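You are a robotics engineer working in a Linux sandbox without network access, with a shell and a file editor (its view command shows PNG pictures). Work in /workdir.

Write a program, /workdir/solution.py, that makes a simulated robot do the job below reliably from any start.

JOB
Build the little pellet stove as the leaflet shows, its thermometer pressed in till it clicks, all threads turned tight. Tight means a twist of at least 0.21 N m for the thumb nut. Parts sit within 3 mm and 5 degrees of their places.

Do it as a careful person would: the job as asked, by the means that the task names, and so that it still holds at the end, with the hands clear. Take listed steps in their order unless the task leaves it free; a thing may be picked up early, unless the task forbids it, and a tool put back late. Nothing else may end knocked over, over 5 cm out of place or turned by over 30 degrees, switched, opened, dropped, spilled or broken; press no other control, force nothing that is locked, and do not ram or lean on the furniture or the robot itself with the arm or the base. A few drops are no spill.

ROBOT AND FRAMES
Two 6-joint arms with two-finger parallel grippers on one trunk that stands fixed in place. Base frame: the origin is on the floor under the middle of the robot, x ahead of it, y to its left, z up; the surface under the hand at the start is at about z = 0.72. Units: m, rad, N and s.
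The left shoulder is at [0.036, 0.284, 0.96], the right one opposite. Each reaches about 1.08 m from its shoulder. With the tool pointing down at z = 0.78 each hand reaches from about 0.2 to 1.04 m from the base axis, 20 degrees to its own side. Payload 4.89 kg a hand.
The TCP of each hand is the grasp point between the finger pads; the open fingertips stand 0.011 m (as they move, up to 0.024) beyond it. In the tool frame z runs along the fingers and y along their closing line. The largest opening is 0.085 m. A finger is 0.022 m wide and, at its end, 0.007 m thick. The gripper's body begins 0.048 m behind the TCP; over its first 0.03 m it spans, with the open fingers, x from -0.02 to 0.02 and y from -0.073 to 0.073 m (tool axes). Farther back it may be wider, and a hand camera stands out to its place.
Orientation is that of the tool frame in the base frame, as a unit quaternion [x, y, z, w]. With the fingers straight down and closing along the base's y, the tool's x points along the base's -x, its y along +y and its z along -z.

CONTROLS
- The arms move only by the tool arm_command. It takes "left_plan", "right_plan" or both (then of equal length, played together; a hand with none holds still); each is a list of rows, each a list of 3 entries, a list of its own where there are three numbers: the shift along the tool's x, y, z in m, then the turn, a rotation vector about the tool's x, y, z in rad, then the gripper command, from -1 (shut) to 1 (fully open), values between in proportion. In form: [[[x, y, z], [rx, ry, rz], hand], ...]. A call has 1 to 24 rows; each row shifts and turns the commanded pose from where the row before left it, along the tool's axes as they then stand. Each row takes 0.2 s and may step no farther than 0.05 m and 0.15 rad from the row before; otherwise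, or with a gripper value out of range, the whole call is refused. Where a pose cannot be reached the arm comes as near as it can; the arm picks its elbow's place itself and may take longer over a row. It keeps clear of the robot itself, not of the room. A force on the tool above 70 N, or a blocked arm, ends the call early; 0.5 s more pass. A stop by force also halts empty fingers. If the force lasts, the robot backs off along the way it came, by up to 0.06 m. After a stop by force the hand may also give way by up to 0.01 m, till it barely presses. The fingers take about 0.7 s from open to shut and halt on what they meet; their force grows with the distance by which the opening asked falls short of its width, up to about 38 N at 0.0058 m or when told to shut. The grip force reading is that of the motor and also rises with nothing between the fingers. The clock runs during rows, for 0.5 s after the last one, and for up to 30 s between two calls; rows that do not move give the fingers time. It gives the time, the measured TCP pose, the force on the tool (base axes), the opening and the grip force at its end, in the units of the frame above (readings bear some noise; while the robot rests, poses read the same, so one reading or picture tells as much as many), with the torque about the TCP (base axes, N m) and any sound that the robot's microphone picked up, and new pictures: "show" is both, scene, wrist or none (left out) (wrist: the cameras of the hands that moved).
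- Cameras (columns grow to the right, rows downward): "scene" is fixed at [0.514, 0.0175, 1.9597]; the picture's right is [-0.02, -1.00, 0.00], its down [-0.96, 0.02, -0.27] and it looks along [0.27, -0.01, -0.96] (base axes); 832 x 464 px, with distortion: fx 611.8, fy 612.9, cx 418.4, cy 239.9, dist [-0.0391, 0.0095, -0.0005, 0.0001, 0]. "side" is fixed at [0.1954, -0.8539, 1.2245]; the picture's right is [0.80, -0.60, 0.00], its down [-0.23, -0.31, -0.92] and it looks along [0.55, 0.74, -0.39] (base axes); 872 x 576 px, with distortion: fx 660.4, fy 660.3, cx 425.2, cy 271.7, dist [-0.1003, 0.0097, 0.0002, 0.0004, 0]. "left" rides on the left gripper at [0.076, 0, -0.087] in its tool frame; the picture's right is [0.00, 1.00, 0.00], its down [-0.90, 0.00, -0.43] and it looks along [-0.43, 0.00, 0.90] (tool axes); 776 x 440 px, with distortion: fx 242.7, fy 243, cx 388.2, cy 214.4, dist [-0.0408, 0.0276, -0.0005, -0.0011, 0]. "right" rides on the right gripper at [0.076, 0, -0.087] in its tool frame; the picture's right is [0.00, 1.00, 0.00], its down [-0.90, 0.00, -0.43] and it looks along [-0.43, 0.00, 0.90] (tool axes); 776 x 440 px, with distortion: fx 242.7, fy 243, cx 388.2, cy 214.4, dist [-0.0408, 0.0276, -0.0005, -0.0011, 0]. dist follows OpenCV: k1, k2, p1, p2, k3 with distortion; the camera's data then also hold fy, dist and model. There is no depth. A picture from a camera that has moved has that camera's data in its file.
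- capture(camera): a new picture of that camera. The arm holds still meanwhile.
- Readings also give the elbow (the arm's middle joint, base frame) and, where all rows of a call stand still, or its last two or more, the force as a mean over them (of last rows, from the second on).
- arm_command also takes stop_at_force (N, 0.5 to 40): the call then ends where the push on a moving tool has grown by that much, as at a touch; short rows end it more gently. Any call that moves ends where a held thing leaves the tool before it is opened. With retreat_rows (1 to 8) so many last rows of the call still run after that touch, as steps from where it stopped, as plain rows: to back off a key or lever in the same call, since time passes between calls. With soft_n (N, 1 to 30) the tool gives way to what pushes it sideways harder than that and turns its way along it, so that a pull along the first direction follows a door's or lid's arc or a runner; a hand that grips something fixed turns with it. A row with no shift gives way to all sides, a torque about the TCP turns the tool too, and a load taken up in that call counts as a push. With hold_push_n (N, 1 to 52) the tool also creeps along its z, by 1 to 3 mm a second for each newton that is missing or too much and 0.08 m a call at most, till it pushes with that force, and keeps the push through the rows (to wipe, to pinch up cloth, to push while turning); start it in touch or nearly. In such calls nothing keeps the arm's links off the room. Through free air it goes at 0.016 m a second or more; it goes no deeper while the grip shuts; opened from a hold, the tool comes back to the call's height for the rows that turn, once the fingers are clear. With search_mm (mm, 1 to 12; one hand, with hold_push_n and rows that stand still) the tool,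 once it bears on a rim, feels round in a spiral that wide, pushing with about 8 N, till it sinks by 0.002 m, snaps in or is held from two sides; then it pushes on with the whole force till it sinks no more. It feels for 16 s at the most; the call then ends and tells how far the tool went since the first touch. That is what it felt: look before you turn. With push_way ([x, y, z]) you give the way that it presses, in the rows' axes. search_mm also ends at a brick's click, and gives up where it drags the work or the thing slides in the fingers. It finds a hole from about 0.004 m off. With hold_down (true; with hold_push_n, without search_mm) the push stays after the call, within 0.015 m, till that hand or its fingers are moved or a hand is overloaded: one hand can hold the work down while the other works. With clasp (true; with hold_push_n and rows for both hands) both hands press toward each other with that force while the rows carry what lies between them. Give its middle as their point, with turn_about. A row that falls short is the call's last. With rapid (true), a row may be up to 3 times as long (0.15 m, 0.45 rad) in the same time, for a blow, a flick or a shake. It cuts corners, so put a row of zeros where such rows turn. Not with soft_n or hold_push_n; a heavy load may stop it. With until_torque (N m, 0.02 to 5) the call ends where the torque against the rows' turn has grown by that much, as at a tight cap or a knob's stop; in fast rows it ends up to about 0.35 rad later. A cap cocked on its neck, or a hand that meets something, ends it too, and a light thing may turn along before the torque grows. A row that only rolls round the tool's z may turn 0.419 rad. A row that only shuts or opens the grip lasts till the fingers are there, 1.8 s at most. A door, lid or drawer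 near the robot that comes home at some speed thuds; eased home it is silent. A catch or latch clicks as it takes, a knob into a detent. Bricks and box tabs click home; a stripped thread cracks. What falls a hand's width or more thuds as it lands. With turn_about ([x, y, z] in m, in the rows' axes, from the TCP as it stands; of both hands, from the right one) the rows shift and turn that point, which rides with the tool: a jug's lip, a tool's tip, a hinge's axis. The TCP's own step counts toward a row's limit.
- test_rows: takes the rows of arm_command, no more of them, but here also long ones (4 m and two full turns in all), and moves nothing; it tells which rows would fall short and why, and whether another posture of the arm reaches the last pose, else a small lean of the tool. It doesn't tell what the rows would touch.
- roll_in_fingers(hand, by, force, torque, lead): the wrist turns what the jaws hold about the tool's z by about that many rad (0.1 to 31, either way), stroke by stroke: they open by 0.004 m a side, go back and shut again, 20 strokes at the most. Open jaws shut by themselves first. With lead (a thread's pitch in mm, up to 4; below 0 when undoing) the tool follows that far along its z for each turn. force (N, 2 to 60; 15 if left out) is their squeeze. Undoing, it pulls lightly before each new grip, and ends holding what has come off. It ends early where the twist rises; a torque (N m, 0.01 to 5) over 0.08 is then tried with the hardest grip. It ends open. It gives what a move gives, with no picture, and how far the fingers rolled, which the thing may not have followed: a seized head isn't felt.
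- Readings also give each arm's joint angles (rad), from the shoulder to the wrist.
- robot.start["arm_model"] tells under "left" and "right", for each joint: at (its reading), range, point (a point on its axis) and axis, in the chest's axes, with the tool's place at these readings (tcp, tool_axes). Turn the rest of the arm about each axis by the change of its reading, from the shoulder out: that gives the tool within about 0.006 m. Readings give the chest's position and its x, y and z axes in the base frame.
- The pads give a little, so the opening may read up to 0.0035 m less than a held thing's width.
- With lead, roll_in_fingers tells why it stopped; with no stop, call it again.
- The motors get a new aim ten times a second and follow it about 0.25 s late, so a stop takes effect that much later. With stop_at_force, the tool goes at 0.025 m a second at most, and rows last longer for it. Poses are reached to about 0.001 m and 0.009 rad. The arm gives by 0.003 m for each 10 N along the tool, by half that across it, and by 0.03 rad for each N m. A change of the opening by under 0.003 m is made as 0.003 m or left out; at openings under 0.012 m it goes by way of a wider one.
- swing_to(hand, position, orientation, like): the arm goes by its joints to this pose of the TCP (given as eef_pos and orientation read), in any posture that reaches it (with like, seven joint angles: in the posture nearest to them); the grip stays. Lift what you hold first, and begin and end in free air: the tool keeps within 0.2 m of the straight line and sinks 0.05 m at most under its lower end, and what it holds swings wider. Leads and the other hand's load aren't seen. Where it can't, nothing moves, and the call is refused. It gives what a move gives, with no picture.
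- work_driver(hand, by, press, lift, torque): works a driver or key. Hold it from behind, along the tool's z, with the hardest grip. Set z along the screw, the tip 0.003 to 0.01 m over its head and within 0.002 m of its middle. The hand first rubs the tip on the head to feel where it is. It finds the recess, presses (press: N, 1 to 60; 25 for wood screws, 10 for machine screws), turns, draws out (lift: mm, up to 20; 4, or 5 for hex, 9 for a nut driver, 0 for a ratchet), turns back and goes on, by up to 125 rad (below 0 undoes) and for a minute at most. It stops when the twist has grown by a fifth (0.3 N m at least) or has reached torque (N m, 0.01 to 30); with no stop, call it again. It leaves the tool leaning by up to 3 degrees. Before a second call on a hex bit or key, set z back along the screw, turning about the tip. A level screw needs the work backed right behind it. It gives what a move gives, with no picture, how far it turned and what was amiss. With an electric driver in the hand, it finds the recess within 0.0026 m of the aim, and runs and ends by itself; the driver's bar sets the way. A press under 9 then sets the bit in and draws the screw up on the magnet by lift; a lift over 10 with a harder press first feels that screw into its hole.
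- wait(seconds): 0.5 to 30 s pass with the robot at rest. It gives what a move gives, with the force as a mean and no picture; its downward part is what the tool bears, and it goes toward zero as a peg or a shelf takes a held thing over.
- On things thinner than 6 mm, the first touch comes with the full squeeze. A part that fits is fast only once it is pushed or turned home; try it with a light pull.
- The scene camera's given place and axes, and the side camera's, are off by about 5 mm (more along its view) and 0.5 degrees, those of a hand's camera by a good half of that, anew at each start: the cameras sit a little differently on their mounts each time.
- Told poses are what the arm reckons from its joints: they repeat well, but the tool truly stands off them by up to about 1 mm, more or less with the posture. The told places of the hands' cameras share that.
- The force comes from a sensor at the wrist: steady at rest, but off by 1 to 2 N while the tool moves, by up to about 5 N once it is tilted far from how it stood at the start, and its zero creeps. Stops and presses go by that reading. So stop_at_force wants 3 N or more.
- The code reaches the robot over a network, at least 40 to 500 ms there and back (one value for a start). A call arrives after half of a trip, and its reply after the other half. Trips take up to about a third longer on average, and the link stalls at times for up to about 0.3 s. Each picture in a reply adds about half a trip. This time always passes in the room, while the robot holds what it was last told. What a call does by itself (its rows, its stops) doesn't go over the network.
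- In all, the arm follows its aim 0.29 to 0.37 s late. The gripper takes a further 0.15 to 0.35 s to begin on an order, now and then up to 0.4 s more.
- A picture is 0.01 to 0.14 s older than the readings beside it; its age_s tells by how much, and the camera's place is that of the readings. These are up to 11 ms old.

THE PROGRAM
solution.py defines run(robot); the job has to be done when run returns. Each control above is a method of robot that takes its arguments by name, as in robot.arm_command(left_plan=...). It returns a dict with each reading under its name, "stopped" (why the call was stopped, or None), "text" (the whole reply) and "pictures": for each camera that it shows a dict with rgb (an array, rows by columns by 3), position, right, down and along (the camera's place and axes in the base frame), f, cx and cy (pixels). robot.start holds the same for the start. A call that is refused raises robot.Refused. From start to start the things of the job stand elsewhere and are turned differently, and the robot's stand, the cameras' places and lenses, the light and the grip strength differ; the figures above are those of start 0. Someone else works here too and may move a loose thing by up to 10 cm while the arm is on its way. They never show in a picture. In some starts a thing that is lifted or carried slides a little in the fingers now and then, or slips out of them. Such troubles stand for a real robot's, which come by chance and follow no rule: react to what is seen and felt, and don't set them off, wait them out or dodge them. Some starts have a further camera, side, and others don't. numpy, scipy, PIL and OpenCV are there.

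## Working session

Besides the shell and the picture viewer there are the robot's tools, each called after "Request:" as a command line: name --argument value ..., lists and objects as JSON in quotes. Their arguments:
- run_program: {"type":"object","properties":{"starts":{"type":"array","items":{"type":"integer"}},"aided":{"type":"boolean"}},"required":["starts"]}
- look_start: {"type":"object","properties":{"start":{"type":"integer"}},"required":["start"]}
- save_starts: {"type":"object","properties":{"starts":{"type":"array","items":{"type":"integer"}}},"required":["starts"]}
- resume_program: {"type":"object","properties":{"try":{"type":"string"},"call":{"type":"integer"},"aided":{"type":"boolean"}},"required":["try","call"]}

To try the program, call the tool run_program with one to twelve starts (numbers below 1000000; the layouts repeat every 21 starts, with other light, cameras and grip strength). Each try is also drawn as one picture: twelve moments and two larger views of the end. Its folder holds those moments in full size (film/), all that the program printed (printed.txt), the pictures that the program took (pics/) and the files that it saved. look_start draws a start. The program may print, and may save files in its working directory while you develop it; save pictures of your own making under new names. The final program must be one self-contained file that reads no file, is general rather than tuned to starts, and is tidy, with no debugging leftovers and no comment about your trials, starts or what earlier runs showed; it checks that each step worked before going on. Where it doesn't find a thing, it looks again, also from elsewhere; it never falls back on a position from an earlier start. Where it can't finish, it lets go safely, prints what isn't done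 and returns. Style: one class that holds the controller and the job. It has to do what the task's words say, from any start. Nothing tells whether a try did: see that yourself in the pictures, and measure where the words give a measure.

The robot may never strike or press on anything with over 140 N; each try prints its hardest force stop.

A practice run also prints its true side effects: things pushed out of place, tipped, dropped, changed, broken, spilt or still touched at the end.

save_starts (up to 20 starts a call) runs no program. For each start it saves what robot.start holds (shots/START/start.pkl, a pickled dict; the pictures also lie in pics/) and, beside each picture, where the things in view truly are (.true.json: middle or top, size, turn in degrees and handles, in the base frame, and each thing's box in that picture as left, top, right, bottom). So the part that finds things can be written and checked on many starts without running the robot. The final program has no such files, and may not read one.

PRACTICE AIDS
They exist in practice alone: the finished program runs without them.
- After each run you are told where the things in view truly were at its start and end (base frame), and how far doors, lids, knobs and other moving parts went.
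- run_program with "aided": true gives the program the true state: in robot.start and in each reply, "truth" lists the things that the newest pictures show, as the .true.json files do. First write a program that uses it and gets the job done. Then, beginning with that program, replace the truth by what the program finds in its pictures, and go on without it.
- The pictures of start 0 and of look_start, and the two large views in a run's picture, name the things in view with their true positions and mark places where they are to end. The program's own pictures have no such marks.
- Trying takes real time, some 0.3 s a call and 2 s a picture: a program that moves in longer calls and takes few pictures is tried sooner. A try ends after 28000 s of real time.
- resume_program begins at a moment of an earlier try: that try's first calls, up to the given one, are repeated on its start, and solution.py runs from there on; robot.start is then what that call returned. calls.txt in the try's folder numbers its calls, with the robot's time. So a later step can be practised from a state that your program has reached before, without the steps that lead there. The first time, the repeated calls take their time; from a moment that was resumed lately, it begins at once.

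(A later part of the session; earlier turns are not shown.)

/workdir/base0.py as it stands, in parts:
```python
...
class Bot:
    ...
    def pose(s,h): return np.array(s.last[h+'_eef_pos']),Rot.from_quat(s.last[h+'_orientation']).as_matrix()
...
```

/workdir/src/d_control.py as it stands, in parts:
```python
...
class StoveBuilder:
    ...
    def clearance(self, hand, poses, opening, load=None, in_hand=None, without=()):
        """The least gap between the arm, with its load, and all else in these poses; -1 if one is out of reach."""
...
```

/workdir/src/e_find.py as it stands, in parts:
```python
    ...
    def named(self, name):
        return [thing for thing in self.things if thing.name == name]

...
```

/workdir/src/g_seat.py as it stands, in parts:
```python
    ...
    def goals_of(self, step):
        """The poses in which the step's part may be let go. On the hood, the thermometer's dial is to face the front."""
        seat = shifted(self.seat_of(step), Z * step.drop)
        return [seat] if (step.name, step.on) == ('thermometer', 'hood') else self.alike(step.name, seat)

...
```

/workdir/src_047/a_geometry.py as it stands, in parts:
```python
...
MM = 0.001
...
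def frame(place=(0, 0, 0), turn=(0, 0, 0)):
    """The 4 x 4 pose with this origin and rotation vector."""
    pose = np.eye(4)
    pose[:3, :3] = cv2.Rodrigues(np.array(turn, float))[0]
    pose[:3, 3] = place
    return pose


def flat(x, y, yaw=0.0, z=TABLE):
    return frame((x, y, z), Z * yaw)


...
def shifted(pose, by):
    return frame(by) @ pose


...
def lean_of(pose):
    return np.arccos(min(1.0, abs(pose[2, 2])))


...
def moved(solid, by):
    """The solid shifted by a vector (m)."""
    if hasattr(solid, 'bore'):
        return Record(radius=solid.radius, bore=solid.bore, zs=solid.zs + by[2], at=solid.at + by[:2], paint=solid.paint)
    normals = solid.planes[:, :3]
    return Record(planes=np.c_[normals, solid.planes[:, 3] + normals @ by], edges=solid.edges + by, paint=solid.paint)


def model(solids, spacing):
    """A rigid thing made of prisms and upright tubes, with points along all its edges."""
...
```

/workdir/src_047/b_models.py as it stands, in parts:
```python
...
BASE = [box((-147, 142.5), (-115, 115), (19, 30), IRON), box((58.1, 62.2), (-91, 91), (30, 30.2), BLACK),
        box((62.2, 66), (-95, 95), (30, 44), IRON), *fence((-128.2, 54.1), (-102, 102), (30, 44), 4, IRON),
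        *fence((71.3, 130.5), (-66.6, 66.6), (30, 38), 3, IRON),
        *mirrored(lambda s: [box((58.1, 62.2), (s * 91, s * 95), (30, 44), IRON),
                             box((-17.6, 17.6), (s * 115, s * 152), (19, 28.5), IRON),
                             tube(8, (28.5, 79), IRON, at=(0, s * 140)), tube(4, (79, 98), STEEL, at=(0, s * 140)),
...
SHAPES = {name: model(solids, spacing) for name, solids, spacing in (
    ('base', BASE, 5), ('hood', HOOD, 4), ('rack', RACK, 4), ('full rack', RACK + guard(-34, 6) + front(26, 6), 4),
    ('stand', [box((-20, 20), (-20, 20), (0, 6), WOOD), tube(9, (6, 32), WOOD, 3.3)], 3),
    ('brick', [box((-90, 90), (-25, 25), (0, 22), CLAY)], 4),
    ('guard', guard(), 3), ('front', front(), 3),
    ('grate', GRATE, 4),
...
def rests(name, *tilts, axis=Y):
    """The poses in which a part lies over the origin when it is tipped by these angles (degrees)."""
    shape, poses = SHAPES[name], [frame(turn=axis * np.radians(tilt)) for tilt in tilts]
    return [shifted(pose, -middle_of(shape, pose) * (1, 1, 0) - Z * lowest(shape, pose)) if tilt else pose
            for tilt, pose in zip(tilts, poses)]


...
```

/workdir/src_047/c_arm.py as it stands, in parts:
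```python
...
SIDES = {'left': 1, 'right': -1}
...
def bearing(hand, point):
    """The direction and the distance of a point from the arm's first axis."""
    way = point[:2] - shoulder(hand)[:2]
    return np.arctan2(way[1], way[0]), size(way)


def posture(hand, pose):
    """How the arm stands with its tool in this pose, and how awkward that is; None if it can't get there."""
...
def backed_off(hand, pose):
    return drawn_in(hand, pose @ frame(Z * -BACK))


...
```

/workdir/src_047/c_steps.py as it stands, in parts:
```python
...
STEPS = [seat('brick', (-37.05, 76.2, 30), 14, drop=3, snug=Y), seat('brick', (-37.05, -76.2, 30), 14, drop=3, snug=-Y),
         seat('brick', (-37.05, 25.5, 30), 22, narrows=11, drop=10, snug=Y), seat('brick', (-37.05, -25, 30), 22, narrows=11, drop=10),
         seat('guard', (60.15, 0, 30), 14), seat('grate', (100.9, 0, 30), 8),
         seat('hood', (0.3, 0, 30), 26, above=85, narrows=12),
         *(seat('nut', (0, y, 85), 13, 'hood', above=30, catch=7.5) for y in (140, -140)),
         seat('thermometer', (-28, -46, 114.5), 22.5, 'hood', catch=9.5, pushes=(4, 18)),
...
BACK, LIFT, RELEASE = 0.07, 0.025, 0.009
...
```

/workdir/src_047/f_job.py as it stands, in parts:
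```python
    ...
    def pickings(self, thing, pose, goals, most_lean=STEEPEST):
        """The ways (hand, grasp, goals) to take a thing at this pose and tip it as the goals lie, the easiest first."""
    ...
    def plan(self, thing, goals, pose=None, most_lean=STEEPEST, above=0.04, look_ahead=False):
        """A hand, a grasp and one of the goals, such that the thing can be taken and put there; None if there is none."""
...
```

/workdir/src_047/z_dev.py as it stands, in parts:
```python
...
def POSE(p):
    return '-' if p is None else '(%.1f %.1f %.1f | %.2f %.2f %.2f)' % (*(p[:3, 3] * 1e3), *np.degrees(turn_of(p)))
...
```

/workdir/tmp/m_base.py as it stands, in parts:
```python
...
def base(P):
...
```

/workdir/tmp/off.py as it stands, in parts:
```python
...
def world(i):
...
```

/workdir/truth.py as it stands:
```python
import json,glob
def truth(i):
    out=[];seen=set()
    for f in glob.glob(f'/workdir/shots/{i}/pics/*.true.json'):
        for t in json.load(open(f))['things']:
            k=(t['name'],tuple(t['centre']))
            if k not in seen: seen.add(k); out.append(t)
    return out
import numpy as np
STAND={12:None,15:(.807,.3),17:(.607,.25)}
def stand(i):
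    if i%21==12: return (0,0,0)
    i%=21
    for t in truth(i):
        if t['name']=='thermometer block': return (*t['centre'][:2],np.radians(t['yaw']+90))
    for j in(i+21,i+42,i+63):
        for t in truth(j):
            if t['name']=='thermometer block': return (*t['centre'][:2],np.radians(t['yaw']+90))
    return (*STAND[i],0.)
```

```bash
cd /workdir; ls runs/047_start287 | head -20; ls runs/047_start287/pics | tail -8; cat runs/047_start287/printed.txt; tail -12 runs/047_start287/calls.txt; cmp solution.py final_047.py && echo same; sed -n 1,58p src/c_steps.py
```

```text
calls.txt
film
film.png
pics
printed.txt
solution.py
883_left.json
883_left.png
888_left.json
888_left.png
890_left.json
890_left.png
892_left.json
892_left.png
the brick slipped out of the fingers; trying again
the front does not sit right; trying again
the hopper is out of reach; trying again
the hopper is out of reach; trying again
the hopper is out of reach; trying again
the hopper is out of reach; trying again
the hopper is out of reach; trying again
the hopper is out of reach; trying again
the hopper is out of reach; trying again
Stopped because the hopper is out of reach. Not done: hopper, lid, chimney, cowl.
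822 2338.9 s arm_command
823 2343.3 s arm_command
824 2344.9 s arm_command
825 2347.0 s arm_command
826 2350.1 s arm_command
827 2353.1 s arm_command
828 2356.1 s arm_command
829 2359.2 s arm_command
830 2362.2 s arm_command
831 2365.2 s arm_command
832 2368.1 s arm_command
833 2373.5 s arm_command
same
# ---------------------------------------------------------------- the leaflet

def seat(name, place, depth, on='base', above=None, narrows=None, drop=0, catch=0, pushes=(4, 10), snug=(0, 0, 0)):
    """A step of the leaflet, in mm and N.

    The part has its place on the base, goes in so deep into what it sits on, and is past all rims below the height
    narrows. It is let go short of its place where the fingers have no room (drop), or where it meets a thread, a clip or
    a tight fit (catch). It is lowered with these pushes in turn. Some parts are set snug against one side.
    """
    return Record(name=name, place=frame(np.array(place) * MM), depth=depth * MM, on=on, pushes=pushes, snug=np.array(snug),
                  above=(above or depth + 25) * MM, narrows=(narrows or depth - 3) * MM, drop=drop * MM,
                  short=(drop + catch) * MM, most_lean=0.0 if name == 'nut' else STEEPEST)


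STEPS = [seat('brick', (-37.05, 76.2, 30), 14, drop=3, snug=Y), seat('brick', (-37.05, -76.2, 30), 14, drop=3, snug=-Y),
         seat('brick', (-37.05, 25.5, 30), 22, narrows=11, drop=10, snug=Y), seat('brick', (-37.05, -25, 30), 22, narrows=11, drop=10),
         seat('guard', (60.15, 0, 30), 14), seat('grate', (100.9, 0, 30), 8),
         seat('hood', (0.3, 0, 30), 26, above=85, narrows=12),
         *(seat('nut', (0, y, 85), 13, 'hood', above=30, catch=7.5) for y in (140, -140)),
         seat('thermometer', (-28, -46, 114.5), 22.5, 'hood', catch=9.5, pushes=(4, 18)),
         seat('front', (-141.2, 0, 30), 26),
         seat('hopper', (101, 0, 118), 12, 'hood'), seat('lid', (101, 0, 167.3), 8, 'hopper'),
         seat('chimney', (-90, 0, 130), 14.5, 'hood', catch=7.5, pushes=(12, 20)), seat('cowl', (-90, 0, 218), 12, 'chimney')]
GUARD_STEP, HOOD_STEP = 4, 6
FALLEN_FRONT = seat('front', (-141.2, 0, 30), 26, drop=14)  # held by its top edge, which comes level with the hood's top
STOW_THERMOMETER = seat('thermometer', (0, 0, 8.4), 23.6, 'stand')
PLACES = {'base': np.eye(4), 'stand': np.eye(4), **{step.name: step.place for step in STEPS}}
BULKY = 'hood', 'front'  # in the hand, these hide the stove from its camera
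PUSH_FITS = {'thermometer': 0.0, 'chimney': 0.036}  # with the opening at which the fingertips bear on their tops
NUT_TORQUE, NUT_PITCH = 0.3, 1.25
STRAY, SWING = 0.042, 0.33  # so far the base may stay out of its place, and turned
HANDY_LEAN, SLANT = 0.55, 0.085
FINGER_LEANS = 0.15, 0.3, 0.45, 0.6
BACK, LIFT, RELEASE = 0.07, 0.025, 0.009
ATTEMPTS = 8



# ---------------------------------------------------------------- sliding the base

BASE_SHADOW = model([box((-147, 142.5), (-115, 115), (-50, 500), IRON), box((-17.6, 17.6), (-152, 152), (-50, 500), IRON)], 100)
FOOTING = 0.13  # the lever with which the friction of its feet resists turning


def dragged(pose, offset, angle, length):
    """Where the base comes to stand when its front wall, gripped at this offset, is drawn so far in this direction."""
    way = pose[:3, :3] @ np.append(-direction(angle), 0) * length / 4
    for _ in range(4):
        grip = carry(pose, (-0.13, offset, 0))
        lever = grip - pose[:3, 3]
        pose = frame(grip + way, np.cross(lever, way) / (FOOTING ** 2 + lever @ lever)) @ frame(-grip) @ pose
    return pose


def pushing_offset(start, goal):
    """Where along its front edge the base has to be pushed so that it comes to the goal."""
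    way = carry(inverse(between(start, goal, 0.5)), goal[:3, 3]) * 2
    return -(FOOTING ** 2 * yaw_of(inverse(start) @ goal) + 0.147 * way[1]) / max(way[0], MM)
```

View /workdir/runs/047_start287/film.png

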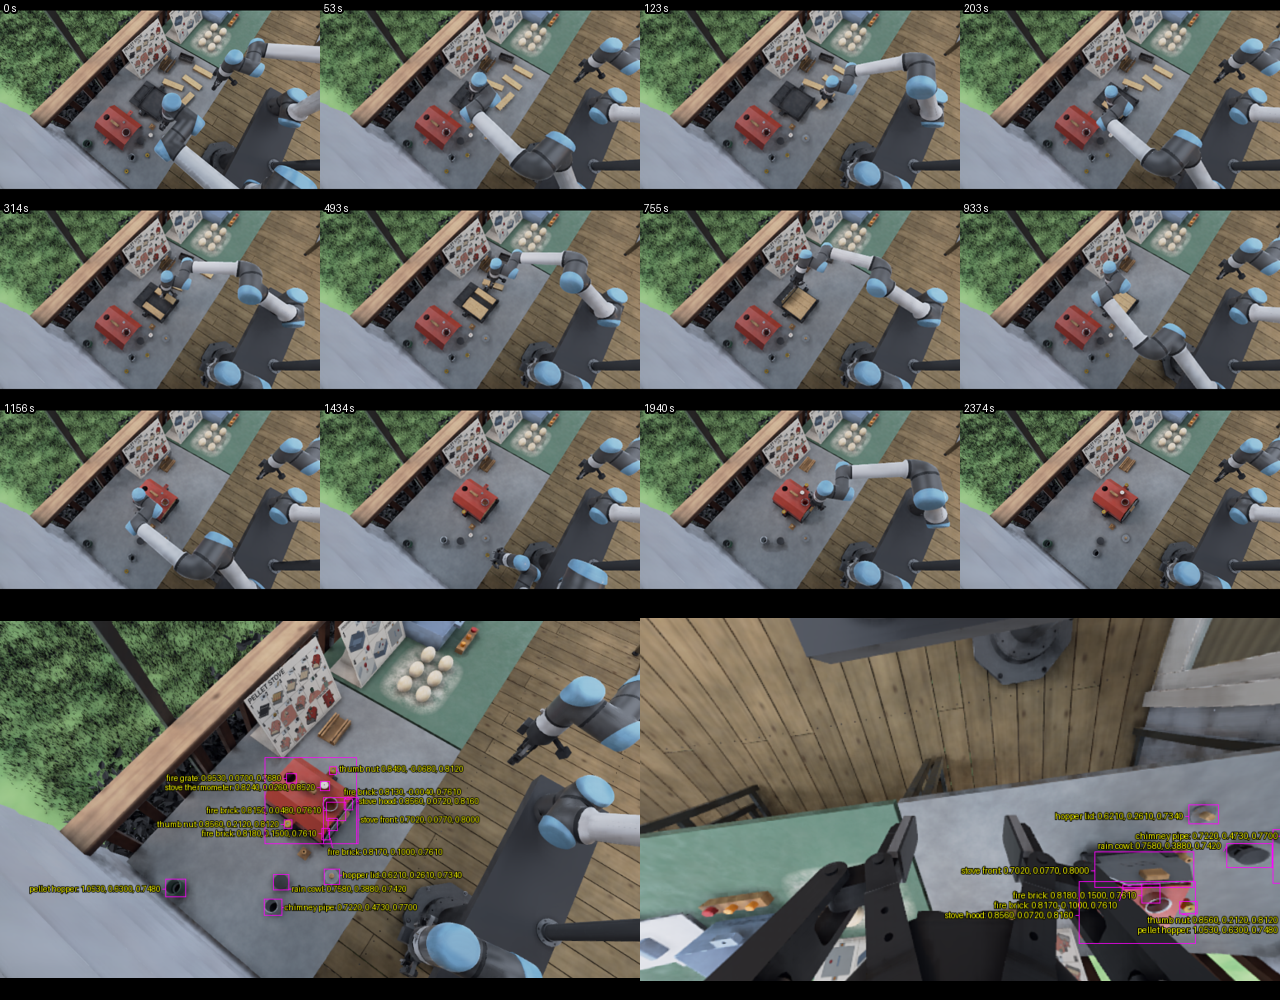

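```bash
cd /workdir; cat > tmp/chk.py <<'EOF'
import numpy as np
E={275:"b 765 3 761 90;b 764 157 761 -90;b 764 107 761 -90;b 765 56 761 -90;guard 861 81 776 90;front 651 81 800 -90;grate 901 81 768 90;hood 805 81 816 -90;chimney 712 81 900 0;cowl 711 81 961 0;hopper 902 81 866 0;lid 902 81 902 0;nut 801 220 812 0;nut 802 -60 812 0;thermometer 773 35 852 -90",
277:"b 814 -46 761 -90;b 814 6 761 90;b 815 57 761 -90;b 816 108 761 90;guard 911 29 776 -90;front 701 31 800 -90;grate 952 30 768 90;hood 856 30 816 -90;chimney 763 30 900 0;cowl 762 30 961 0;hopper 953 29 866 0;lid 954 29 902 0;nut 851 -109 812 0;nut 852 171 812 0;thermometer 824 -16 853 -88",
283:"b 823 -46 761 -90;b 823 108 761 90;b 822 7 761 -90;b 822 57 761 -90;guard 920 31 776 -90;front 709 31 800 -90;grate 959 30 768 90;hood 863 32 816 -90;chimney 770 32 900 0;cowl 770 31 961 0;hopper 962 32 866 0;lid 962 31 902 0;nut 860 171 812 0;nut 858 -109 812 0;thermometer 831 -14 853 -89",
284:"b 819 154 761 87;b 811 1 761 -93;b 816 104 761 87;b 814 54 761 -93;guard 912 73 776 -93;front 703 82 800 -93;grate 953 70 768 -93;hood 856 75 816 -93;chimney 763 80 900 0;cowl 763 79 961 0;hopper 953 70 866 0;lid 954 70 902 0;nut 859 215 812 0;nut 845 -64 812 0;thermometer 823 30 852 -90",
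286:"b 829 168 761 82;b 821 118 761 -98;b 815 67 761 -98;b 807 16 761 -98;guard 914 78 776 82;front 705 107 800 -98;grate 953 74 768 82;hood 858 86 816 -98;chimney 766 100 900 0;cowl 766 100 961 0;hopper 954 73 866 0;lid 955 72 902 0;nut 874 226 812 0;nut 835 -52 812 0;thermometer 821 45 852 -96",
288:"b 880 200 761 -105;b 867 151 761 75;b 854 102 761 -105;b 841 53 761 75;guard 953 101 776 75;front 752 155 800 -105;grate 993 91 768 -105;hood 900 116 816 -105;chimney 810 140 900 0;cowl 810 140 961 0;hopper 995 91 866 0;lid 996 91 902 0;nut 932 251 812 0;nut 860 -19 813 0;thermometer 858 79 853 -104",
289:"b 820 2 761 88;b 825 106 761 -92;b 822 54 761 -93;b 826 156 761 88;guard 920 74 776 -93;front 710 84 800 -92;grate 962 74 768 88;hood 864 76 816 -92;chimney 771 81 900 0;cowl 771 82 962 0;hopper 962 72 866 0;lid 962 72 902 0;nut 866 217 812 0;nut 854 -63 812 0;thermometer 831 32 852 -91",
290:"b 697 55 761 -90;b 697 3 761 90;b 698 107 761 -90;b 698 157 761 -90;guard 795 79 776 90;front 584 79 800 -90;grate 837 80 768 -90;hood 739 79 816 -90;chimney 646 80 900 0;cowl 647 80 962 0;hopper 836 80 866 0;lid 837 80 902 0;nut 735 220 812 0;nut 735 -60 812 0;thermometer 707 34 852 -87",
293:"b 821 168 761 -98;b 827 218 761 82;b 805 66 761 -98;b 813 117 761 -98;guard 913 129 776 -98;front 704 157 800 -98;grate 953 123 768 -98;hood 856 136 816 -98;chimney 764 149 900 0;cowl 763 149 961 0;hopper 952 123 866 0;lid 951 123 902 0;nut 873 275 812 0;nut 834 -2 812 0;thermometer 818 95 852 -95"}
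N={'b':[(-37,y) for y in (76.2,25.4,-25.4,-76.2)],'guard':[(60.15,0)],'front':[(-141.2-7.75,0)],'grate':[(100.9,0)],'hood':[(3.8,0)],'chimney':[(-90,0)],'cowl':[(-90,0)],'hopper':[(101,0)],'lid':[(101,0)],'nut':[(0,140),(0,-140)],'thermometer':[(-28,-46)]}
for k,s in E.items():
    P=[(t.split()[0],np.array(t.split()[1:],float)) for t in s.split(';')]
    n=[p[:2] for m,p in P if m=='nut']; c=(n[0]+n[1])/2; d=(n[0]-n[1])*np.sign(n[0][1]-n[1][1]); ey=d/np.linalg.norm(d); ex=np.array([ey[1],-ey[0]])
    out=[]
    for m,p in P:
        l=np.array([(p[:2]-c)@ex,(p[:2]-c)@ey]); e=min((l-q for q in N[m]),key=np.linalg.norm)
        out.append(f'{m[:5]} {e[0]:.1f},{e[1]:.1f}' if m in('guard','front') else f'{m[:5]} {np.linalg.norm(e):.1f}')
    print(k,' | '.join(out))
EOF
python3 tmp/chk.py; sed -n 795,826p runs/047_start287/calls.txt | tr '\n' ';'; ls runs/047_start287/pics | tail -30 | grep png | tr '\n' ' '; cat tmp/sim.py | head -80
```

```text
275 b 0.7 | b 1.0 | b 1.8 | b 1.6 | guard -0.6,0.8 | front -1.5,1.5 | grate 1.5 | hood 1.0 | chimn 1.4 | cowl 1.4 | hoppe 0.8 | lid 0.8 | nut 0.0 | nut 0.0 | therm 1.3
277 b 1.0 | b 0.5 | b 0.6 | b 1.4 | guard -0.6,-1.8 | front -1.5,-0.5 | grate 0.8 | hood 1.2 | chimn 2.0 | cowl 1.4 | hoppe 1.7 | lid 2.2 | nut 0.0 | nut 0.0 | therm 1.3
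283 b 1.9 | b 0.7 | b 1.1 | b 0.4 | guard 0.8,0.4 | front -1.0,-1.1 | grate 0.9 | hood 1.0 | chimn 1.1 | cowl 1.2 | hoppe 2.6 | lid 2.1 | nut 0.0 | nut 0.0 | therm 0.9
284 b 0.6 | b 0.3 | b 1.3 | b 2.0 | guard -0.1,0.5 | front -0.2,-1.0 | grate 0.5 | hood 0.4 | chimn 0.9 | cowl 1.3 | hoppe 0.5 | lid 1.2 | nut 0.3 | nut 0.3 | therm 1.6
286 b 0.7 | b 0.8 | b 0.7 | b 0.7 | guard 0.0,-0.6 | front -1.9,-1.0 | grate 1.7 | hood 0.5 | chimn 0.8 | cowl 0.8 | hoppe 0.5 | lid 1.1 | nut 0.4 | nut 0.4 | therm 0.7
288 b 0.8 | b 0.9 | b 1.1 | b 1.2 | guard -1.2,0.2 | front -0.2,0.6 | grate 1.1 | hood 1.0 | chimn 1.3 | cowl 1.3 | hoppe 1.7 | lid 2.6 | nut 0.3 | nut 0.3 | therm 0.9
289 b 0.5 | b 2.2 | b 0.8 | b 1.3 | guard -0.1,-0.4 | front -1.2,0.6 | grate 1.8 | hood 0.9 | chimn 0.9 | cowl 1.5 | hoppe 1.3 | lid 1.3 | nut 0.1 | nut 0.1 | therm 1.0
290 b 1.1 | b 1.3 | b 1.6 | b 0.8 | guard -0.1,-1.0 | front -2.1,-1.0 | grate 1.1 | hood 1.0 | chimn 1.0 | cowl 2.0 | hoppe 0.0 | lid 1.0 | nut 0.0 | nut 0.0 | therm 0.0
293 b 1.3 | b 1.0 | b 1.3 | b 0.6 | guard -0.2,0.9 | front -1.9,-0.5 | grate 0.7 | hood 1.3 | chimn 0.4 | cowl 1.4 | hoppe 1.6 | lid 2.6 | nut 0.1 | nut 0.1 | therm 1.4
795 2267.3 s arm_command;796 2269.3 s arm_command;797 2271.2 s arm_command;798 2273.2 s arm_command;799 2275.1 s arm_command;800 2279.9 s arm_command;801 2281.5 s arm_command;802 2283.6 s arm_command;803 2286.4 s arm_command;804 2288.1 s arm_command;805 2292.1 s arm_command;806 2293.7 s arm_command;807 2301.9 s arm_command;808 2303.5 s arm_command;809 2306.0 s arm_command;810 2309.1 s arm_command;811 2310.7 s arm_command;812 2313.5 s arm_command;813 2316.1 s arm_command;814 2318.7 s arm_command;815 2320.2 s arm_command;816 2323.3 s arm_command;817 2326.3 s arm_command;818 2328.1 s arm_command;819 2330.9 s arm_command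;820 2332.4 s arm_command;821 2337.3 s arm_command;822 2338.9 s arm_command;823 2343.3 s arm_command;824 2344.9 s arm_command;825 2347.0 s arm_command;826 2350.1 s arm_command;703_left.png 706_left.png 710_left.png 712_left.png 820_left.png 823_left.png 869_left.png 872_left.png 874_left.png 876_left.png 879_left.png 883_left.png 888_left.png 890_left.png 892_left.png exec(open('/workdir/tmp/off.py').read())
import traceback
VERB=False
def LOG(*a):
    s=' '.join(map(str,a))
    if VERB or s.startswith(('park','SETBACK','  draw rack','work place')): print('    ',s,flush=True)
def SAVE(*a): pass
class Refused(Exception): pass
class Sim(StoveBuilder):
    rows=0
    def note(s,reply):
        if not hasattr(s,'tools'): return StoveBuilder.note(s,reply)
        s.width=s.widths[s.hand]
        if s.load: s.load.pose=s.tool@s.in_hand
    def play(s,rows,**o):
        for sh,tu,g in rows:
            s.tools[s.hand]=s.tool@frame(sh,tu); s.rows+=1
        s.widths[s.hand]=max(s.opening[s.hand],s.held_width if s.load else s.gw or 0)
        s.reply={**s.reply,'stopped':None,'text':'click'}; s.note(s.reply)
        if not posture(s.hand,s.tool): print('     !! out of reach',s.hand,POSE(s.tool),traceback.extract_stack()[-3].name)
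    gw=None
    def close_on(s,thing,grasp,look_first):
        s.gw=grasp.width; r=StoveBuilder.close_on(s,thing,grasp,False); s.gw=None; return r
    def look(s): return None
    def look_at(s,*a,**k):
        s.look=lambda:1
        return StoveBuilder.look_at(s,*a,**k)
    def find_near(s,t,v): return True
    def rate(s,t,v,p,freely=False): return p,1
    def check_hold(s,v,enough=0): pass
    def draw_near(s):
        StoveBuilder.draw_near(s)
        if apart(s.base.pose,s.home)>.005: s.base.pose=s.base.pose@frame((s.rng.uniform(.002,.006),s.rng.uniform(0,.003),0),Z*s.rng.uniform(0,.02))
    def push_back(s):
        far=apart(s.base.pose,s.home)>STRAY+.003; StoveBuilder.push_back(s)
        if far: s.base.pose=s.base.pose@frame((s.rng.uniform(0,.006),s.rng.uniform(-.004,.002),0),Z*s.rng.uniform(-.03,.04))
    def measure(s,*a): return 1
    def calibrate(s): pass
    def survey(s): pass
    def insert(s,step):
        s.move(s.over_seat(step, step.depth + 0.008)); 
        if step.name=='guard': s.slot_in(step)
        s.move(s.over_seat(step,step.short))
    def screw_down(s,step,nut):
        s.release(s.held_width+RELEASE); s.back_off()
    def check_seat(s,thing,step):
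        s.look_across(s.tool)
        s.things=[t for t in s.things if t is not thing]; s.done.append(step)
        s.base.shape=model(s.base.shape.solids+[moved(q,step.place[:3,3]) for q in thing.shape.solids],5)
    def sway_of_guard(s):
        s.find_base(reaches=(0.22,0.27,0.33)); return s.sways.pop(0)
def sim(i):
    b=world(i%21); b.__class__=Sim; b.widths=dict.fromkeys(SIDES,WIDEST); b.robot=Record(Refused=Refused); b.sways=[-.004,.004,0]; b.places=(b.home,b.home)
    for h in SIDES: b.tools[h]=b.rests[h]
    b.rng=np.random.default_rng(i); i%=21
    for t in b.things:
        if t.name in STAGES and t.name not in PLATE_PLACES: t.pose=t.pose@frame((*b.rng.normal(size=2)*.001,0))
    need={'brick':4,'nut':2}
    miss=[n for n in {s.name for s in STEPS} if len(b.named(n))!=need.get(n,1)]
    t0=time.time(); print('layout',i,flush=True)
    try: b.work()
    except Exception: traceback.print_exc(limit=-3)
    print('   rows',b.rows,'base',POSE(inverse(b.home)@b.base.pose),'%.0fs'%(time.time()-t0),flush=True)
if __name__=='__main__':
    for a in sys.argv[1:]:
        if a=='v': VERB=True
        else: sim(int(a))
```

```bash
cd /workdir; sed -n 1,167p src/c_arm.py; sed -n 95,104p src/b_models.py
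```

```text
# ---------------------------------------------------------------- the arms

SIDES = {'left': 1, 'right': -1}
UPPER_ARM, FOREARM, WRIST_ASIDE, WRIST_AHEAD, TOOL_LENGTH = 0.425, 0.392, 0.134, 0.1, 0.2421
WIDEST = 0.085
DOWN = frame(turn=Y * np.pi)
LENS = np.array([0.076, 0, -0.087])
HAND_BALLS = np.array([(0.084, 0, -0.1, 0.026), (0.05, 0, -0.118, 0.02), (0, 0, -0.11, 0.044), (0, 0, -0.15, 0.048),
                       (0, 0, -0.195, 0.054), (0, 0, -0.242, 0.062), (0, 0, -0.27, 0.056)])


def shoulder(hand):
    return np.array([0.06, 0.42 * SIDES[hand], 0.96])


def bearing(hand, point):
    """The direction and the distance of a point from the arm's first axis."""
    way = point[:2] - shoulder(hand)[:2]
    return np.arctan2(way[1], way[0]), size(way)


def posture(hand, pose):
    """How the arm stands with its tool in this pose, and how awkward that is; None if it can't get there."""
    x, y, z = pose[:3, :3].T
    wrist = pose[:3, 3] - TOOL_LENGTH * z
    heading, radius = bearing(hand, wrist)
    if radius < 0.22:
        return None
    swing = heading + SIDES[hand] * np.arcsin(WRIST_ASIDE / radius)
    out, aside = np.array([np.cos(swing), np.sin(swing), 0]), np.array([-np.sin(swing), np.cos(swing), 0])
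    ahead = unit(Z * (z @ out) - out * z[2])
    cuff = wrist - WRIST_AHEAD * ahead + SIDES[hand] * WRIST_ASIDE * aside
    far, high = (cuff - shoulder(hand)) @ out, cuff[2] - shoulder(hand)[2]
    bend = (far ** 2 + high ** 2 - UPPER_ARM ** 2 - FOREARM ** 2) / (2 * UPPER_ARM * FOREARM)
    roll = np.arctan2(-y @ ahead, -x @ ahead)
    if not -0.93 < bend < 0.98 or abs(roll) > 2.95 or abs(z @ aside) > 0.88:
        return None
    elbow = np.arccos(bend)
    lift = np.arctan2(far, high) - np.arctan2(FOREARM * np.sin(elbow), UPPER_ARM + FOREARM * bend)
    return Record(knee=shoulder(hand) + UPPER_ARM * (out * np.sin(lift) + Z * np.cos(lift)), cuff=cuff, wrist=wrist,
                  ahead=ahead, inward=-SIDES[hand] * aside, roll=roll, elbow=elbow,
                  strain=0.05 * abs(roll) + max(0, abs(roll) - 2.6) + 1.5 * max(0, 0.55 - elbow))


def arm_balls(hand, pose):
    """Balls (x, y, z, radius) that cover the arm and the hand's camera; None if the pose is out of reach."""
    arm = posture(hand, pose)
    if arm is None:
        return None
    links = ((shoulder(hand) + 0.138 * arm.inward, arm.knee + 0.138 * arm.inward, 7, 0.075),
             (arm.knee, arm.cuff, 8, 0.06), (arm.cuff - 0.012 * arm.inward, arm.cuff + 0.134 * arm.inward, 4, 0.06),
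             (arm.wrist - 0.125 * arm.ahead, arm.wrist - 0.05 * arm.ahead, 2, 0.06))
    return np.vstack([np.c_[np.linspace(a, b, count), np.full(count, radius)] for a, b, count, radius in links]
                     + [np.c_[carry(pose, HAND_BALLS[:, :3]), HAND_BALLS[:, 3]]])


def drawn_in(hand, pose):
    """The pose itself, or the nearest one toward the arm's first axis that the arm reaches."""
    way = unit((shoulder(hand) - pose[:3, 3]) * (1, 1, 0))
    for step in np.arange(0, min(0.3, bearing(hand, pose[:3, 3])[1] - 0.7), 0.005):
        if posture(hand, shifted(pose, way * step)):
            return shifted(pose, way * step)
    return pose


def backed_off(hand, pose):
    return drawn_in(hand, pose @ frame(Z * -BACK))


def line(a, b):
    """Poses along the straight way from a to b."""
    count = int(max(size(a[:3, 3] - b[:3, 3]) / 0.015, angle_between(a, b) / 0.1)) + 2
    return [between(a, b, share) for share in np.linspace(0, 1, count)]


def arc(hand, a, b, laps, bulge):
    """Poses from a to b round the arm's first axis, bulging aside; the tool turns about the upright, so its load stays level."""
    yaw = yaw_of(b @ inverse(a)) + 2 * np.pi * laps
    tilt = turn_of(inverse(frame(turn=Z * yaw) @ a) @ b)
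    ends = np.array([bearing(hand, pose[:3, 3]) for pose in (a, b)])
    poses = []
    for share in np.linspace(0, 1, int(max((apart(a, b) + size(bulge)) / 0.02, np.hypot(yaw, size(tilt)) / 0.1)) + 2):
        heading, radius = ends[0] + (ends[1] - ends[0]) * share
        pose = frame(turn=Z * yaw * share) @ a @ frame(turn=tilt * share)
        pose[:2, 3] = shoulder(hand)[:2] + radius * direction(heading) + bulge * np.sin(np.pi * share)
        poses.append(pose)
    return poses


def windings(hand, a, b):
    """The numbers of further full turns with which the wrist gets from a to b without meeting its stops."""
    return (laps for laps in (0, 1, -1) if all(posture(hand, drawn_in(hand, shifted(pose, Z * (0.95 - pose[2, 3]))))
                                               for pose in arc(hand, a, b, laps, np.zeros(2))[2:-2]))


def relief(scenery, margin):
    """A function that tells how high these things stand within the margin round any points."""
    def cells(points):
        return tuple(np.rint(points[..., axis] / 0.005 + 300).astype(int).clip(0, 599) for axis in (0, 1))

    heights = np.full((600, 600), TABLE, np.float32)
    for shape, pose in scenery:
        points = carry(pose, np.vstack([shape.points, facing_surface(shape, pose, pose[:3, 3] + 9 * Z)[0]]))
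        np.maximum.at(heights, cells(points), points[:, 2])
    heights = cv2.dilate(heights, cv2.getStructuringElement(cv2.MORPH_ELLIPSE, (2 * round(margin / 0.005) + 1,) * 2))
    return lambda points: heights[cells(points)]


def rows_along(poses, step, grip):
    """Rows that lead along the poses in steps of this length at most, easing in and out."""
    spans = [max(size(a[:3, 3] - b[:3, 3]) / step, angle_between(a, b) / min(0.14, 0.02 + 3 * step), 1e-9)
             for a, b in zip(poses, poses[1:])]
    count = int(sum(spans)) + 3
    weights = np.cumsum([0] + [min(k + 1, count - k, 3) for k in range(count)])
    places = np.interp(weights / weights[-1] * sum(spans), np.cumsum([0] + spans), np.arange(len(poses)))
    stops = [between(poses[k], poses[k + 1], place - k)
             for place, k in zip(places, np.minimum(places.astype(int), len(spans) - 1))]
    moves = [inverse(a) @ b for a, b in zip(stops, stops[1:])]
    return [[move[:3, 3].tolist(), turn_of(move).tolist(), grip] for move in moves]


def fingertip(opening):
    """How far the fingertips stand beyond the TCP."""
    return np.sqrt(0.0575 ** 2 - (opening / 2 - 0.0057) ** 2) - 0.033


@cache
def gripper(opening):
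    """The gripper's model in the tool's frame."""
    pad, tip = opening / 2 / MM, fingertip(opening) / MM
    finger = np.array([(0, 0), (7, 0), (17, -28), (33, -50), (0, -50)]) + (pad, tip)
    links = [(pad + 14, tip - 42), (pad + 34, tip - 48), (70, -78), (45, -92), (4, -78), (pad, tip - 46)]
    return model([tube(44, (-250, -80), BLACK), box((-20, 20), (-40, 40), (-80, -48), BLACK),
                  *mirrored(lambda s: [prism(np.multiply(outline, (s, 1)), 0, -half, half, BLACK)
                                       for outline, half in ((finger, 11.5), (links, 20))])], 8)


def hold(point, across, width, beyond, floor=-999, cost=0.0, up=Z, leans=(0, 60), skews=(0,), room=2.0):
    """A way to take a part (mm, degrees).

    The pads close along across, meet it at the point and reach so far beyond, but not below the floor. The hand comes
    from up, or leans from there about that line. Round a plate's edge the fingers may stand askew, and the plate then
    turns to them. They need so much room to other things.
    """
    pose = frame(np.array(point) * MM)
    pose[:3, :3] = np.c_[np.cross(across, up), across, up]
    return Record(pose=pose, width=width * MM, beyond=beyond * MM, floor=floor * MM, cost=cost, room=room * MM,
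                  leans=[np.radians(lean) for lean in np.arange(-172.5, 181, 7.5) if leans[0] <= abs(lean) <= leans[1]],
                  skews=np.radians(skews))


def all_round(level, *measures, **options):
    return [hold((0, 0, level), np.append(direction(heading), 0), *measures, **options)
            for heading in np.radians(np.arange(0, 180, 15))]


HOLDS = {
    'base': [hold((-130.2, 0, 38), X, 4, 5)],
    'brick': [*(hold((x, 0, 17), Y, 50, 5, 11, cost=abs(x) / 6) for x in (0, -30, 30)),
              hold((0, 0, 21), Y, 50, 5, 15.5, cost=3, leans=(0, 15), room=1)],
    'guard': [hold((0, y, 44), X, 3, 8, cost=abs(y) / 400) for y in (0, -25, 25, -50, 50, -70, 70)],
    'grate': mirrored(lambda s: [hold((s * 26.5, 0, 28), X, 3, 8), hold((0, s * 63.5, 28), Y, 3, 8, cost=0.15)]),
    'hood': [hold((12, 0, 124), Y, 17.4, 9), hold((12, 0, 124), X, 70, 9, cost=0.3)],
    'nut': all_round(10, 28, 6, 3, leans=(0, 15)) + all_round(14, 28, 6, 1.5, leans=(20, 60)),
    'thermometer': all_round(31, 34, 5, 21),
    'front': [hold((-14.5, 0, 84), Y, 49, 9)],
    'hopper': all_round(45, 56, 10),

# The table's top, and what stands round it: the house wall and its door frame, the railing, the leaflet, the next table.
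TABLE_HALF = 0.41, 0.6
TOP = model([box((-410, 410), (-600, 600), (-1, 0), SHEET)], 15)
ROOM = model([box((-410, 410), (-600, 600), (-60, 0), SHEET), box((-2000, 1000), (600, 900), (-720, 1500), WHITE),
              box((-620, -400), (570, 700), (-720, 1500), WHITE), box((420, 600), (-2000, 700), (-720, 330), WOOD),
              prism([(185, 0), (335, 285), (420, 285), (420, 0)], 1, -1500, -110, WHITE),
              box((-410, 410), (-1500, -630), (-60, 90), GREEN)], 500)
```

View /workdir/runs/047_start287/pics/892_left.png

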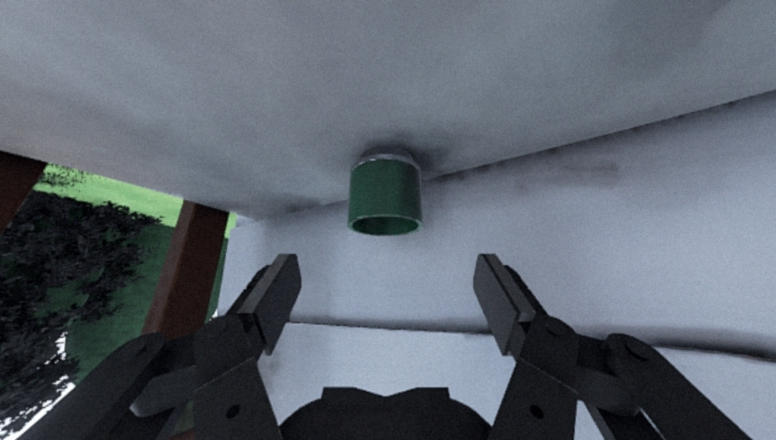

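```bash
cd /workdir; cat > tmp/t56.py <<'EOF'
exec(open('/workdir/tmp/off.py').read())
def setup():
    b=world(14); b.places=(b.home,)*2
    b.base.pose=flat(.8525,.072,np.radians(-1.5)); b.done=STEPS[:11]
    b.base.shape = model(BASE + [moved(s, st.place[:3, 3]) for st in b.done for s in SHAPES[st.name].solids], 5)
    b.things=[t for t in b.things if t.name in ('base','stand','rack','hopper','lid','chimney','cowl')]
    b.named('chimney')[0].pose=flat(.722,.473)
    for h in SIDES: b.tools[h]=b.rests[h]
    return b
if __name__=='__main__':
    b=setup(); th=b.named('hopper')[0]; print(POSE(th.pose),POSE(b.table), bearing('left',th.pose[:3,3]))
    for dx in (-6,-3,0,3,6,12):
        row=[]
        for dy in (-6,-3,0,3,6,12):
            th.pose=flat(1.053+dx*MM,.63+dy*MM,0.3)
            p=b.plan(th,[th.pose],look_ahead=True); q=b.plan(th,b.goals_of(STEPS[11]),above=STEPS[11].above)
            f=lambda p: '--' if not p else '%d/%d'%(np.degrees(lean_of(th.pose@p.grasp.pose)),p.opening*1e3)
            row.append(f(p)+' '+f(q))
        print(dx,row)
    th.pose=flat(1.053,.63,.3)
    for hand,g,_ in islice(b.pickings(th,th.pose,[th.pose]),14):
        tool=th.pose@g.pose
        way=[tool, tool @ frame(Z * -0.02), tool @ frame(Z * -0.04), backed_off(hand, tool), shifted(tool, Z * LIFT)]
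        print(hand,round(np.degrees(lean_of(tool))),round(np.degrees(np.arctan2(tool[1,2],tool[0,2]))),round(posture(hand,tool).strain,2),[round(b.clearance(hand,[w],.066,without=[th])*1e3,1) for w in way])
EOF
./py tmp/t56.py; grep -l "" runs/*start{14,35,245}/printed.txt 2>/dev/null | xargs tail -n2
```

```text
(1053.0 630.0 720.0 | 0.00 0.00 11.00) (883.5 80.0 720.0 | 0.00 0.00 0.00) (np.float64(0.20840960721332283), np.float64(1.0149625608858681))
-6 ['45/85 45/85', '-- --', '-- --', '-- --', '-- --', '-- --']
-3 ['45/85 45/85', '52/85 52/85', '-- --', '-- --', '-- --', '-- --']
0 ['45/85 45/85', '52/85 52/85', '52/85 52/85', '52/85 52/85', '-- --', '-- --']
3 ['45/85 45/85', '52/85 52/85', '52/85 52/85', '52/85 52/85', '52/85 52/85', '-- --']
6 ['45/85 45/85', '52/85 52/85', '52/85 52/85', '52/85 52/85', '52/85 52/85', '-- --']
12 ['45/85 45/85', '52/85 52/85', '52/85 52/85', '52/85 52/85', '52/85 52/85', '-- --']
left 30 17 0.1 [np.float64(-80.6), np.float64(-77.6), np.float64(-74.6), np.float64(-70.0), np.float64(-80.6)]
left 30 2 0.12 [np.float64(-107.7), np.float64(-106.8), np.float64(-105.9), np.float64(-104.4), np.float64(-107.7)]
left 30 32 0.24 [np.float64(-55.3), np.float64(-50.3), np.float64(-45.4), np.float64(-38.0), np.float64(-55.3)]
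left 30 -13 0.27 [np.float64(-134.8), np.float64(-136.0), np.float64(-137.2), np.float64(-139.0), np.float64(-134.8)]
left 30 -13 0.37 [np.float64(-134.8), np.float64(-136.0), np.float64(-137.2), np.float64(-139.0), np.float64(-134.8)]
left 38 17 0.0 [np.float64(-74.8), np.float64(-71.1), np.float64(-67.4), np.float64(-61.9), np.float64(-74.8)]
left 38 32 0.01 [np.float64(-43.8), np.float64(-37.7), np.float64(-31.7), np.float64(-22.6), np.float64(-43.8)]
left 38 2 0.01 [np.float64(-107.8), np.float64(-106.6), np.float64(-105.4), np.float64(-103.6), np.float64(-107.8)]
left 38 -13 0.03 [np.float64(-140.4), np.float64(-141.8), np.float64(-143.2), np.float64(-145.2), np.float64(-140.4)]
left 30 2 0.48 [np.float64(-107.7), np.float64(-106.8), np.float64(-105.9), np.float64(-104.4), np.float64(-107.7)]
left 37 -13 0.13 [np.float64(-140.4), np.float64(-141.8), np.float64(-143.2), np.float64(-145.2), np.float64(-140.4)]
left 38 47 0.26 [np.float64(-17.0), np.float64(-8.9), np.float64(-0.8), np.float64(11.2), np.float64(-17.0)]
left 38 -28 0.29 [np.float64(-170.9), np.float64(-174.8), np.float64(-178.7), np.float64(-184.4), np.float64(-170.9)]
left 30 32 0.69 [np.float64(-55.3), np.float64(-50.3), np.float64(-45.4), np.float64(-38.0), np.float64(-55.3)]
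==> runs/030_start14/printed.txt <==
the grate does not go into its place; trying again
Stopped because the grate does not go into its place. Not done: grate, hood, nut, nut, thermometer, front, hopper, lid, chimney, cowl.

==> runs/032_start35/printed.txt <==
The stove is built.

==> runs/036_start245/printed.txt <==
the nut slipped out of the fingers; trying again
The stove is built.
```

```bash
cd /workdir; cat > tmp/t57.py <<'EOF'
__name__='x'
exec(open('/workdir/tmp/t56.py').read())
b=setup(); th=b.named('hopper')[0]
for dx,dy in ((0,0),(-6,0),(0,6),(-6,6),(-6,12),(0,12),(6,18),(0,20)):
    row=[]
    for k in range(8):
        th.pose=flat(1.053+dx*MM,.63+dy*MM,0.3+0.1*k)
        p=b.plan(th,b.goals_of(STEPS[11]),above=STEPS[11].above)
        if p:
            tool=th.pose@p.grasp.pose
            row.append('%d/%d/%d/%.0f'%(np.degrees(lean_of(tool)),np.degrees(np.arctan2(tool[1,2],tool[0,2])),p.opening*1e3,1e3*b.clearance(p.hand,[tool],p.opening,without=[th])))
        else: row.append('--')
    print(dx,dy,row,flush=True)
EOF
time ./py tmp/t57.py; grep -h "^\[[0-9]*\] table" runs/04[0-4]*/log.txt | cut -c1-80 | tail -24
```

```text
0 0 ['52/47/85/10', '45/52/85/8', '--', '52/49/85/13', '45/55/85/12', '--', '45/51/85/6', '45/57/85/15']
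-6 0 ['--', '45/52/85/8', '45/58/85/17', '52/49/85/13', '45/55/85/12', '45/60/85/20', '45/51/85/6', '45/57/85/15']
0 6 ['--', '45/52/85/3', '52/58/85/6', '52/49/85/7', '45/55/85/6', '--', '52/51/85/8', '45/57/85/10']
-6 6 ['--', '45/52/85/3', '45/58/85/12', '52/49/85/7', '45/55/85/6', '45/60/85/14', '52/51/85/8', '45/57/85/10']
-6 12 ['--', '52/52/85/3', '45/58/85/6', '--', '52/55/85/5', '45/60/85/8', '52/51/85/2', '45/57/85/4']
0 12 ['--', '52/52/85/3', '--', '52/49/74/2', '52/55/85/5', '--', '52/51/85/2', '45/57/85/4']
6 18 ['--', '--', '--', '--', '--', '--', '--', '--']
0 20 ['--', '--', '--', '--', '--', '--', '--', '--']
[3] table (-1.6 -1.5 0.0 | 0.00 0.00 -0.01) 0.61
[7] table (0.2 -0.2 0.0 | 0.00 0.00 -0.02) 0.84
[3] table (-1.0 -2.9 0.0 | 0.00 0.00 0.39) 0.64
[7] table (-2.0 -1.9 0.0 | 0.00 0.00 0.03) 0.65
[3] table (-1.6 1.5 0.0 | 0.00 0.00 0.09) 0.84
[7] table (-1.0 1.4 0.0 | 0.00 0.00 0.12) 0.78
[3] table (2.1 2.8 0.0 | 0.00 0.00 0.09) 0.75
[6] table (2.7 0.8 0.0 | 0.00 0.00 -0.16) 0.79
[3] table (1.4 -1.2 0.0 | 0.00 0.00 0.10) 0.89
[5] table (1.7 6.7 0.0 | 0.00 0.00 0.58) 0.72
[3] table (-1.1 1.0 0.0 | 0.00 0.00 0.12) 0.96
[7] table (-1.5 1.2 0.0 | 0.00 0.00 0.43) 0.92
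[3] table (1.4 -0.5 0.0 | 0.00 0.00 -0.04) 0.89
[7] table (1.7 0.2 0.0 | 0.00 0.00 -0.22) 0.87
[3] table (11.9 -2.6 0.0 | 0.00 0.00 -0.06) 0.59
[6] table (-1.2 -1.1 0.0 | 0.00 0.00 0.35) 0.81
[3] table (-0.6 -1.7 0.0 | 0.00 0.00 0.13) 0.89
[6] table (-0.0 -1.3 0.0 | 0.00 0.00 0.13) 0.89
[3] table (4.3 3.9 0.0 | 0.00 0.00 -0.42) 0.62
[7] table (1.7 5.0 0.0 | 0.00 0.00 0.05) 0.54
[3] table (-1.0 1.8 0.0 | 0.00 0.00 -0.29) 0.8
[6] table (-0.6 0.6 0.0 | 0.00 0.00 0.25) 0.86
real	0m24.145s
user	0m24.305s
sys	0m0.040s
```

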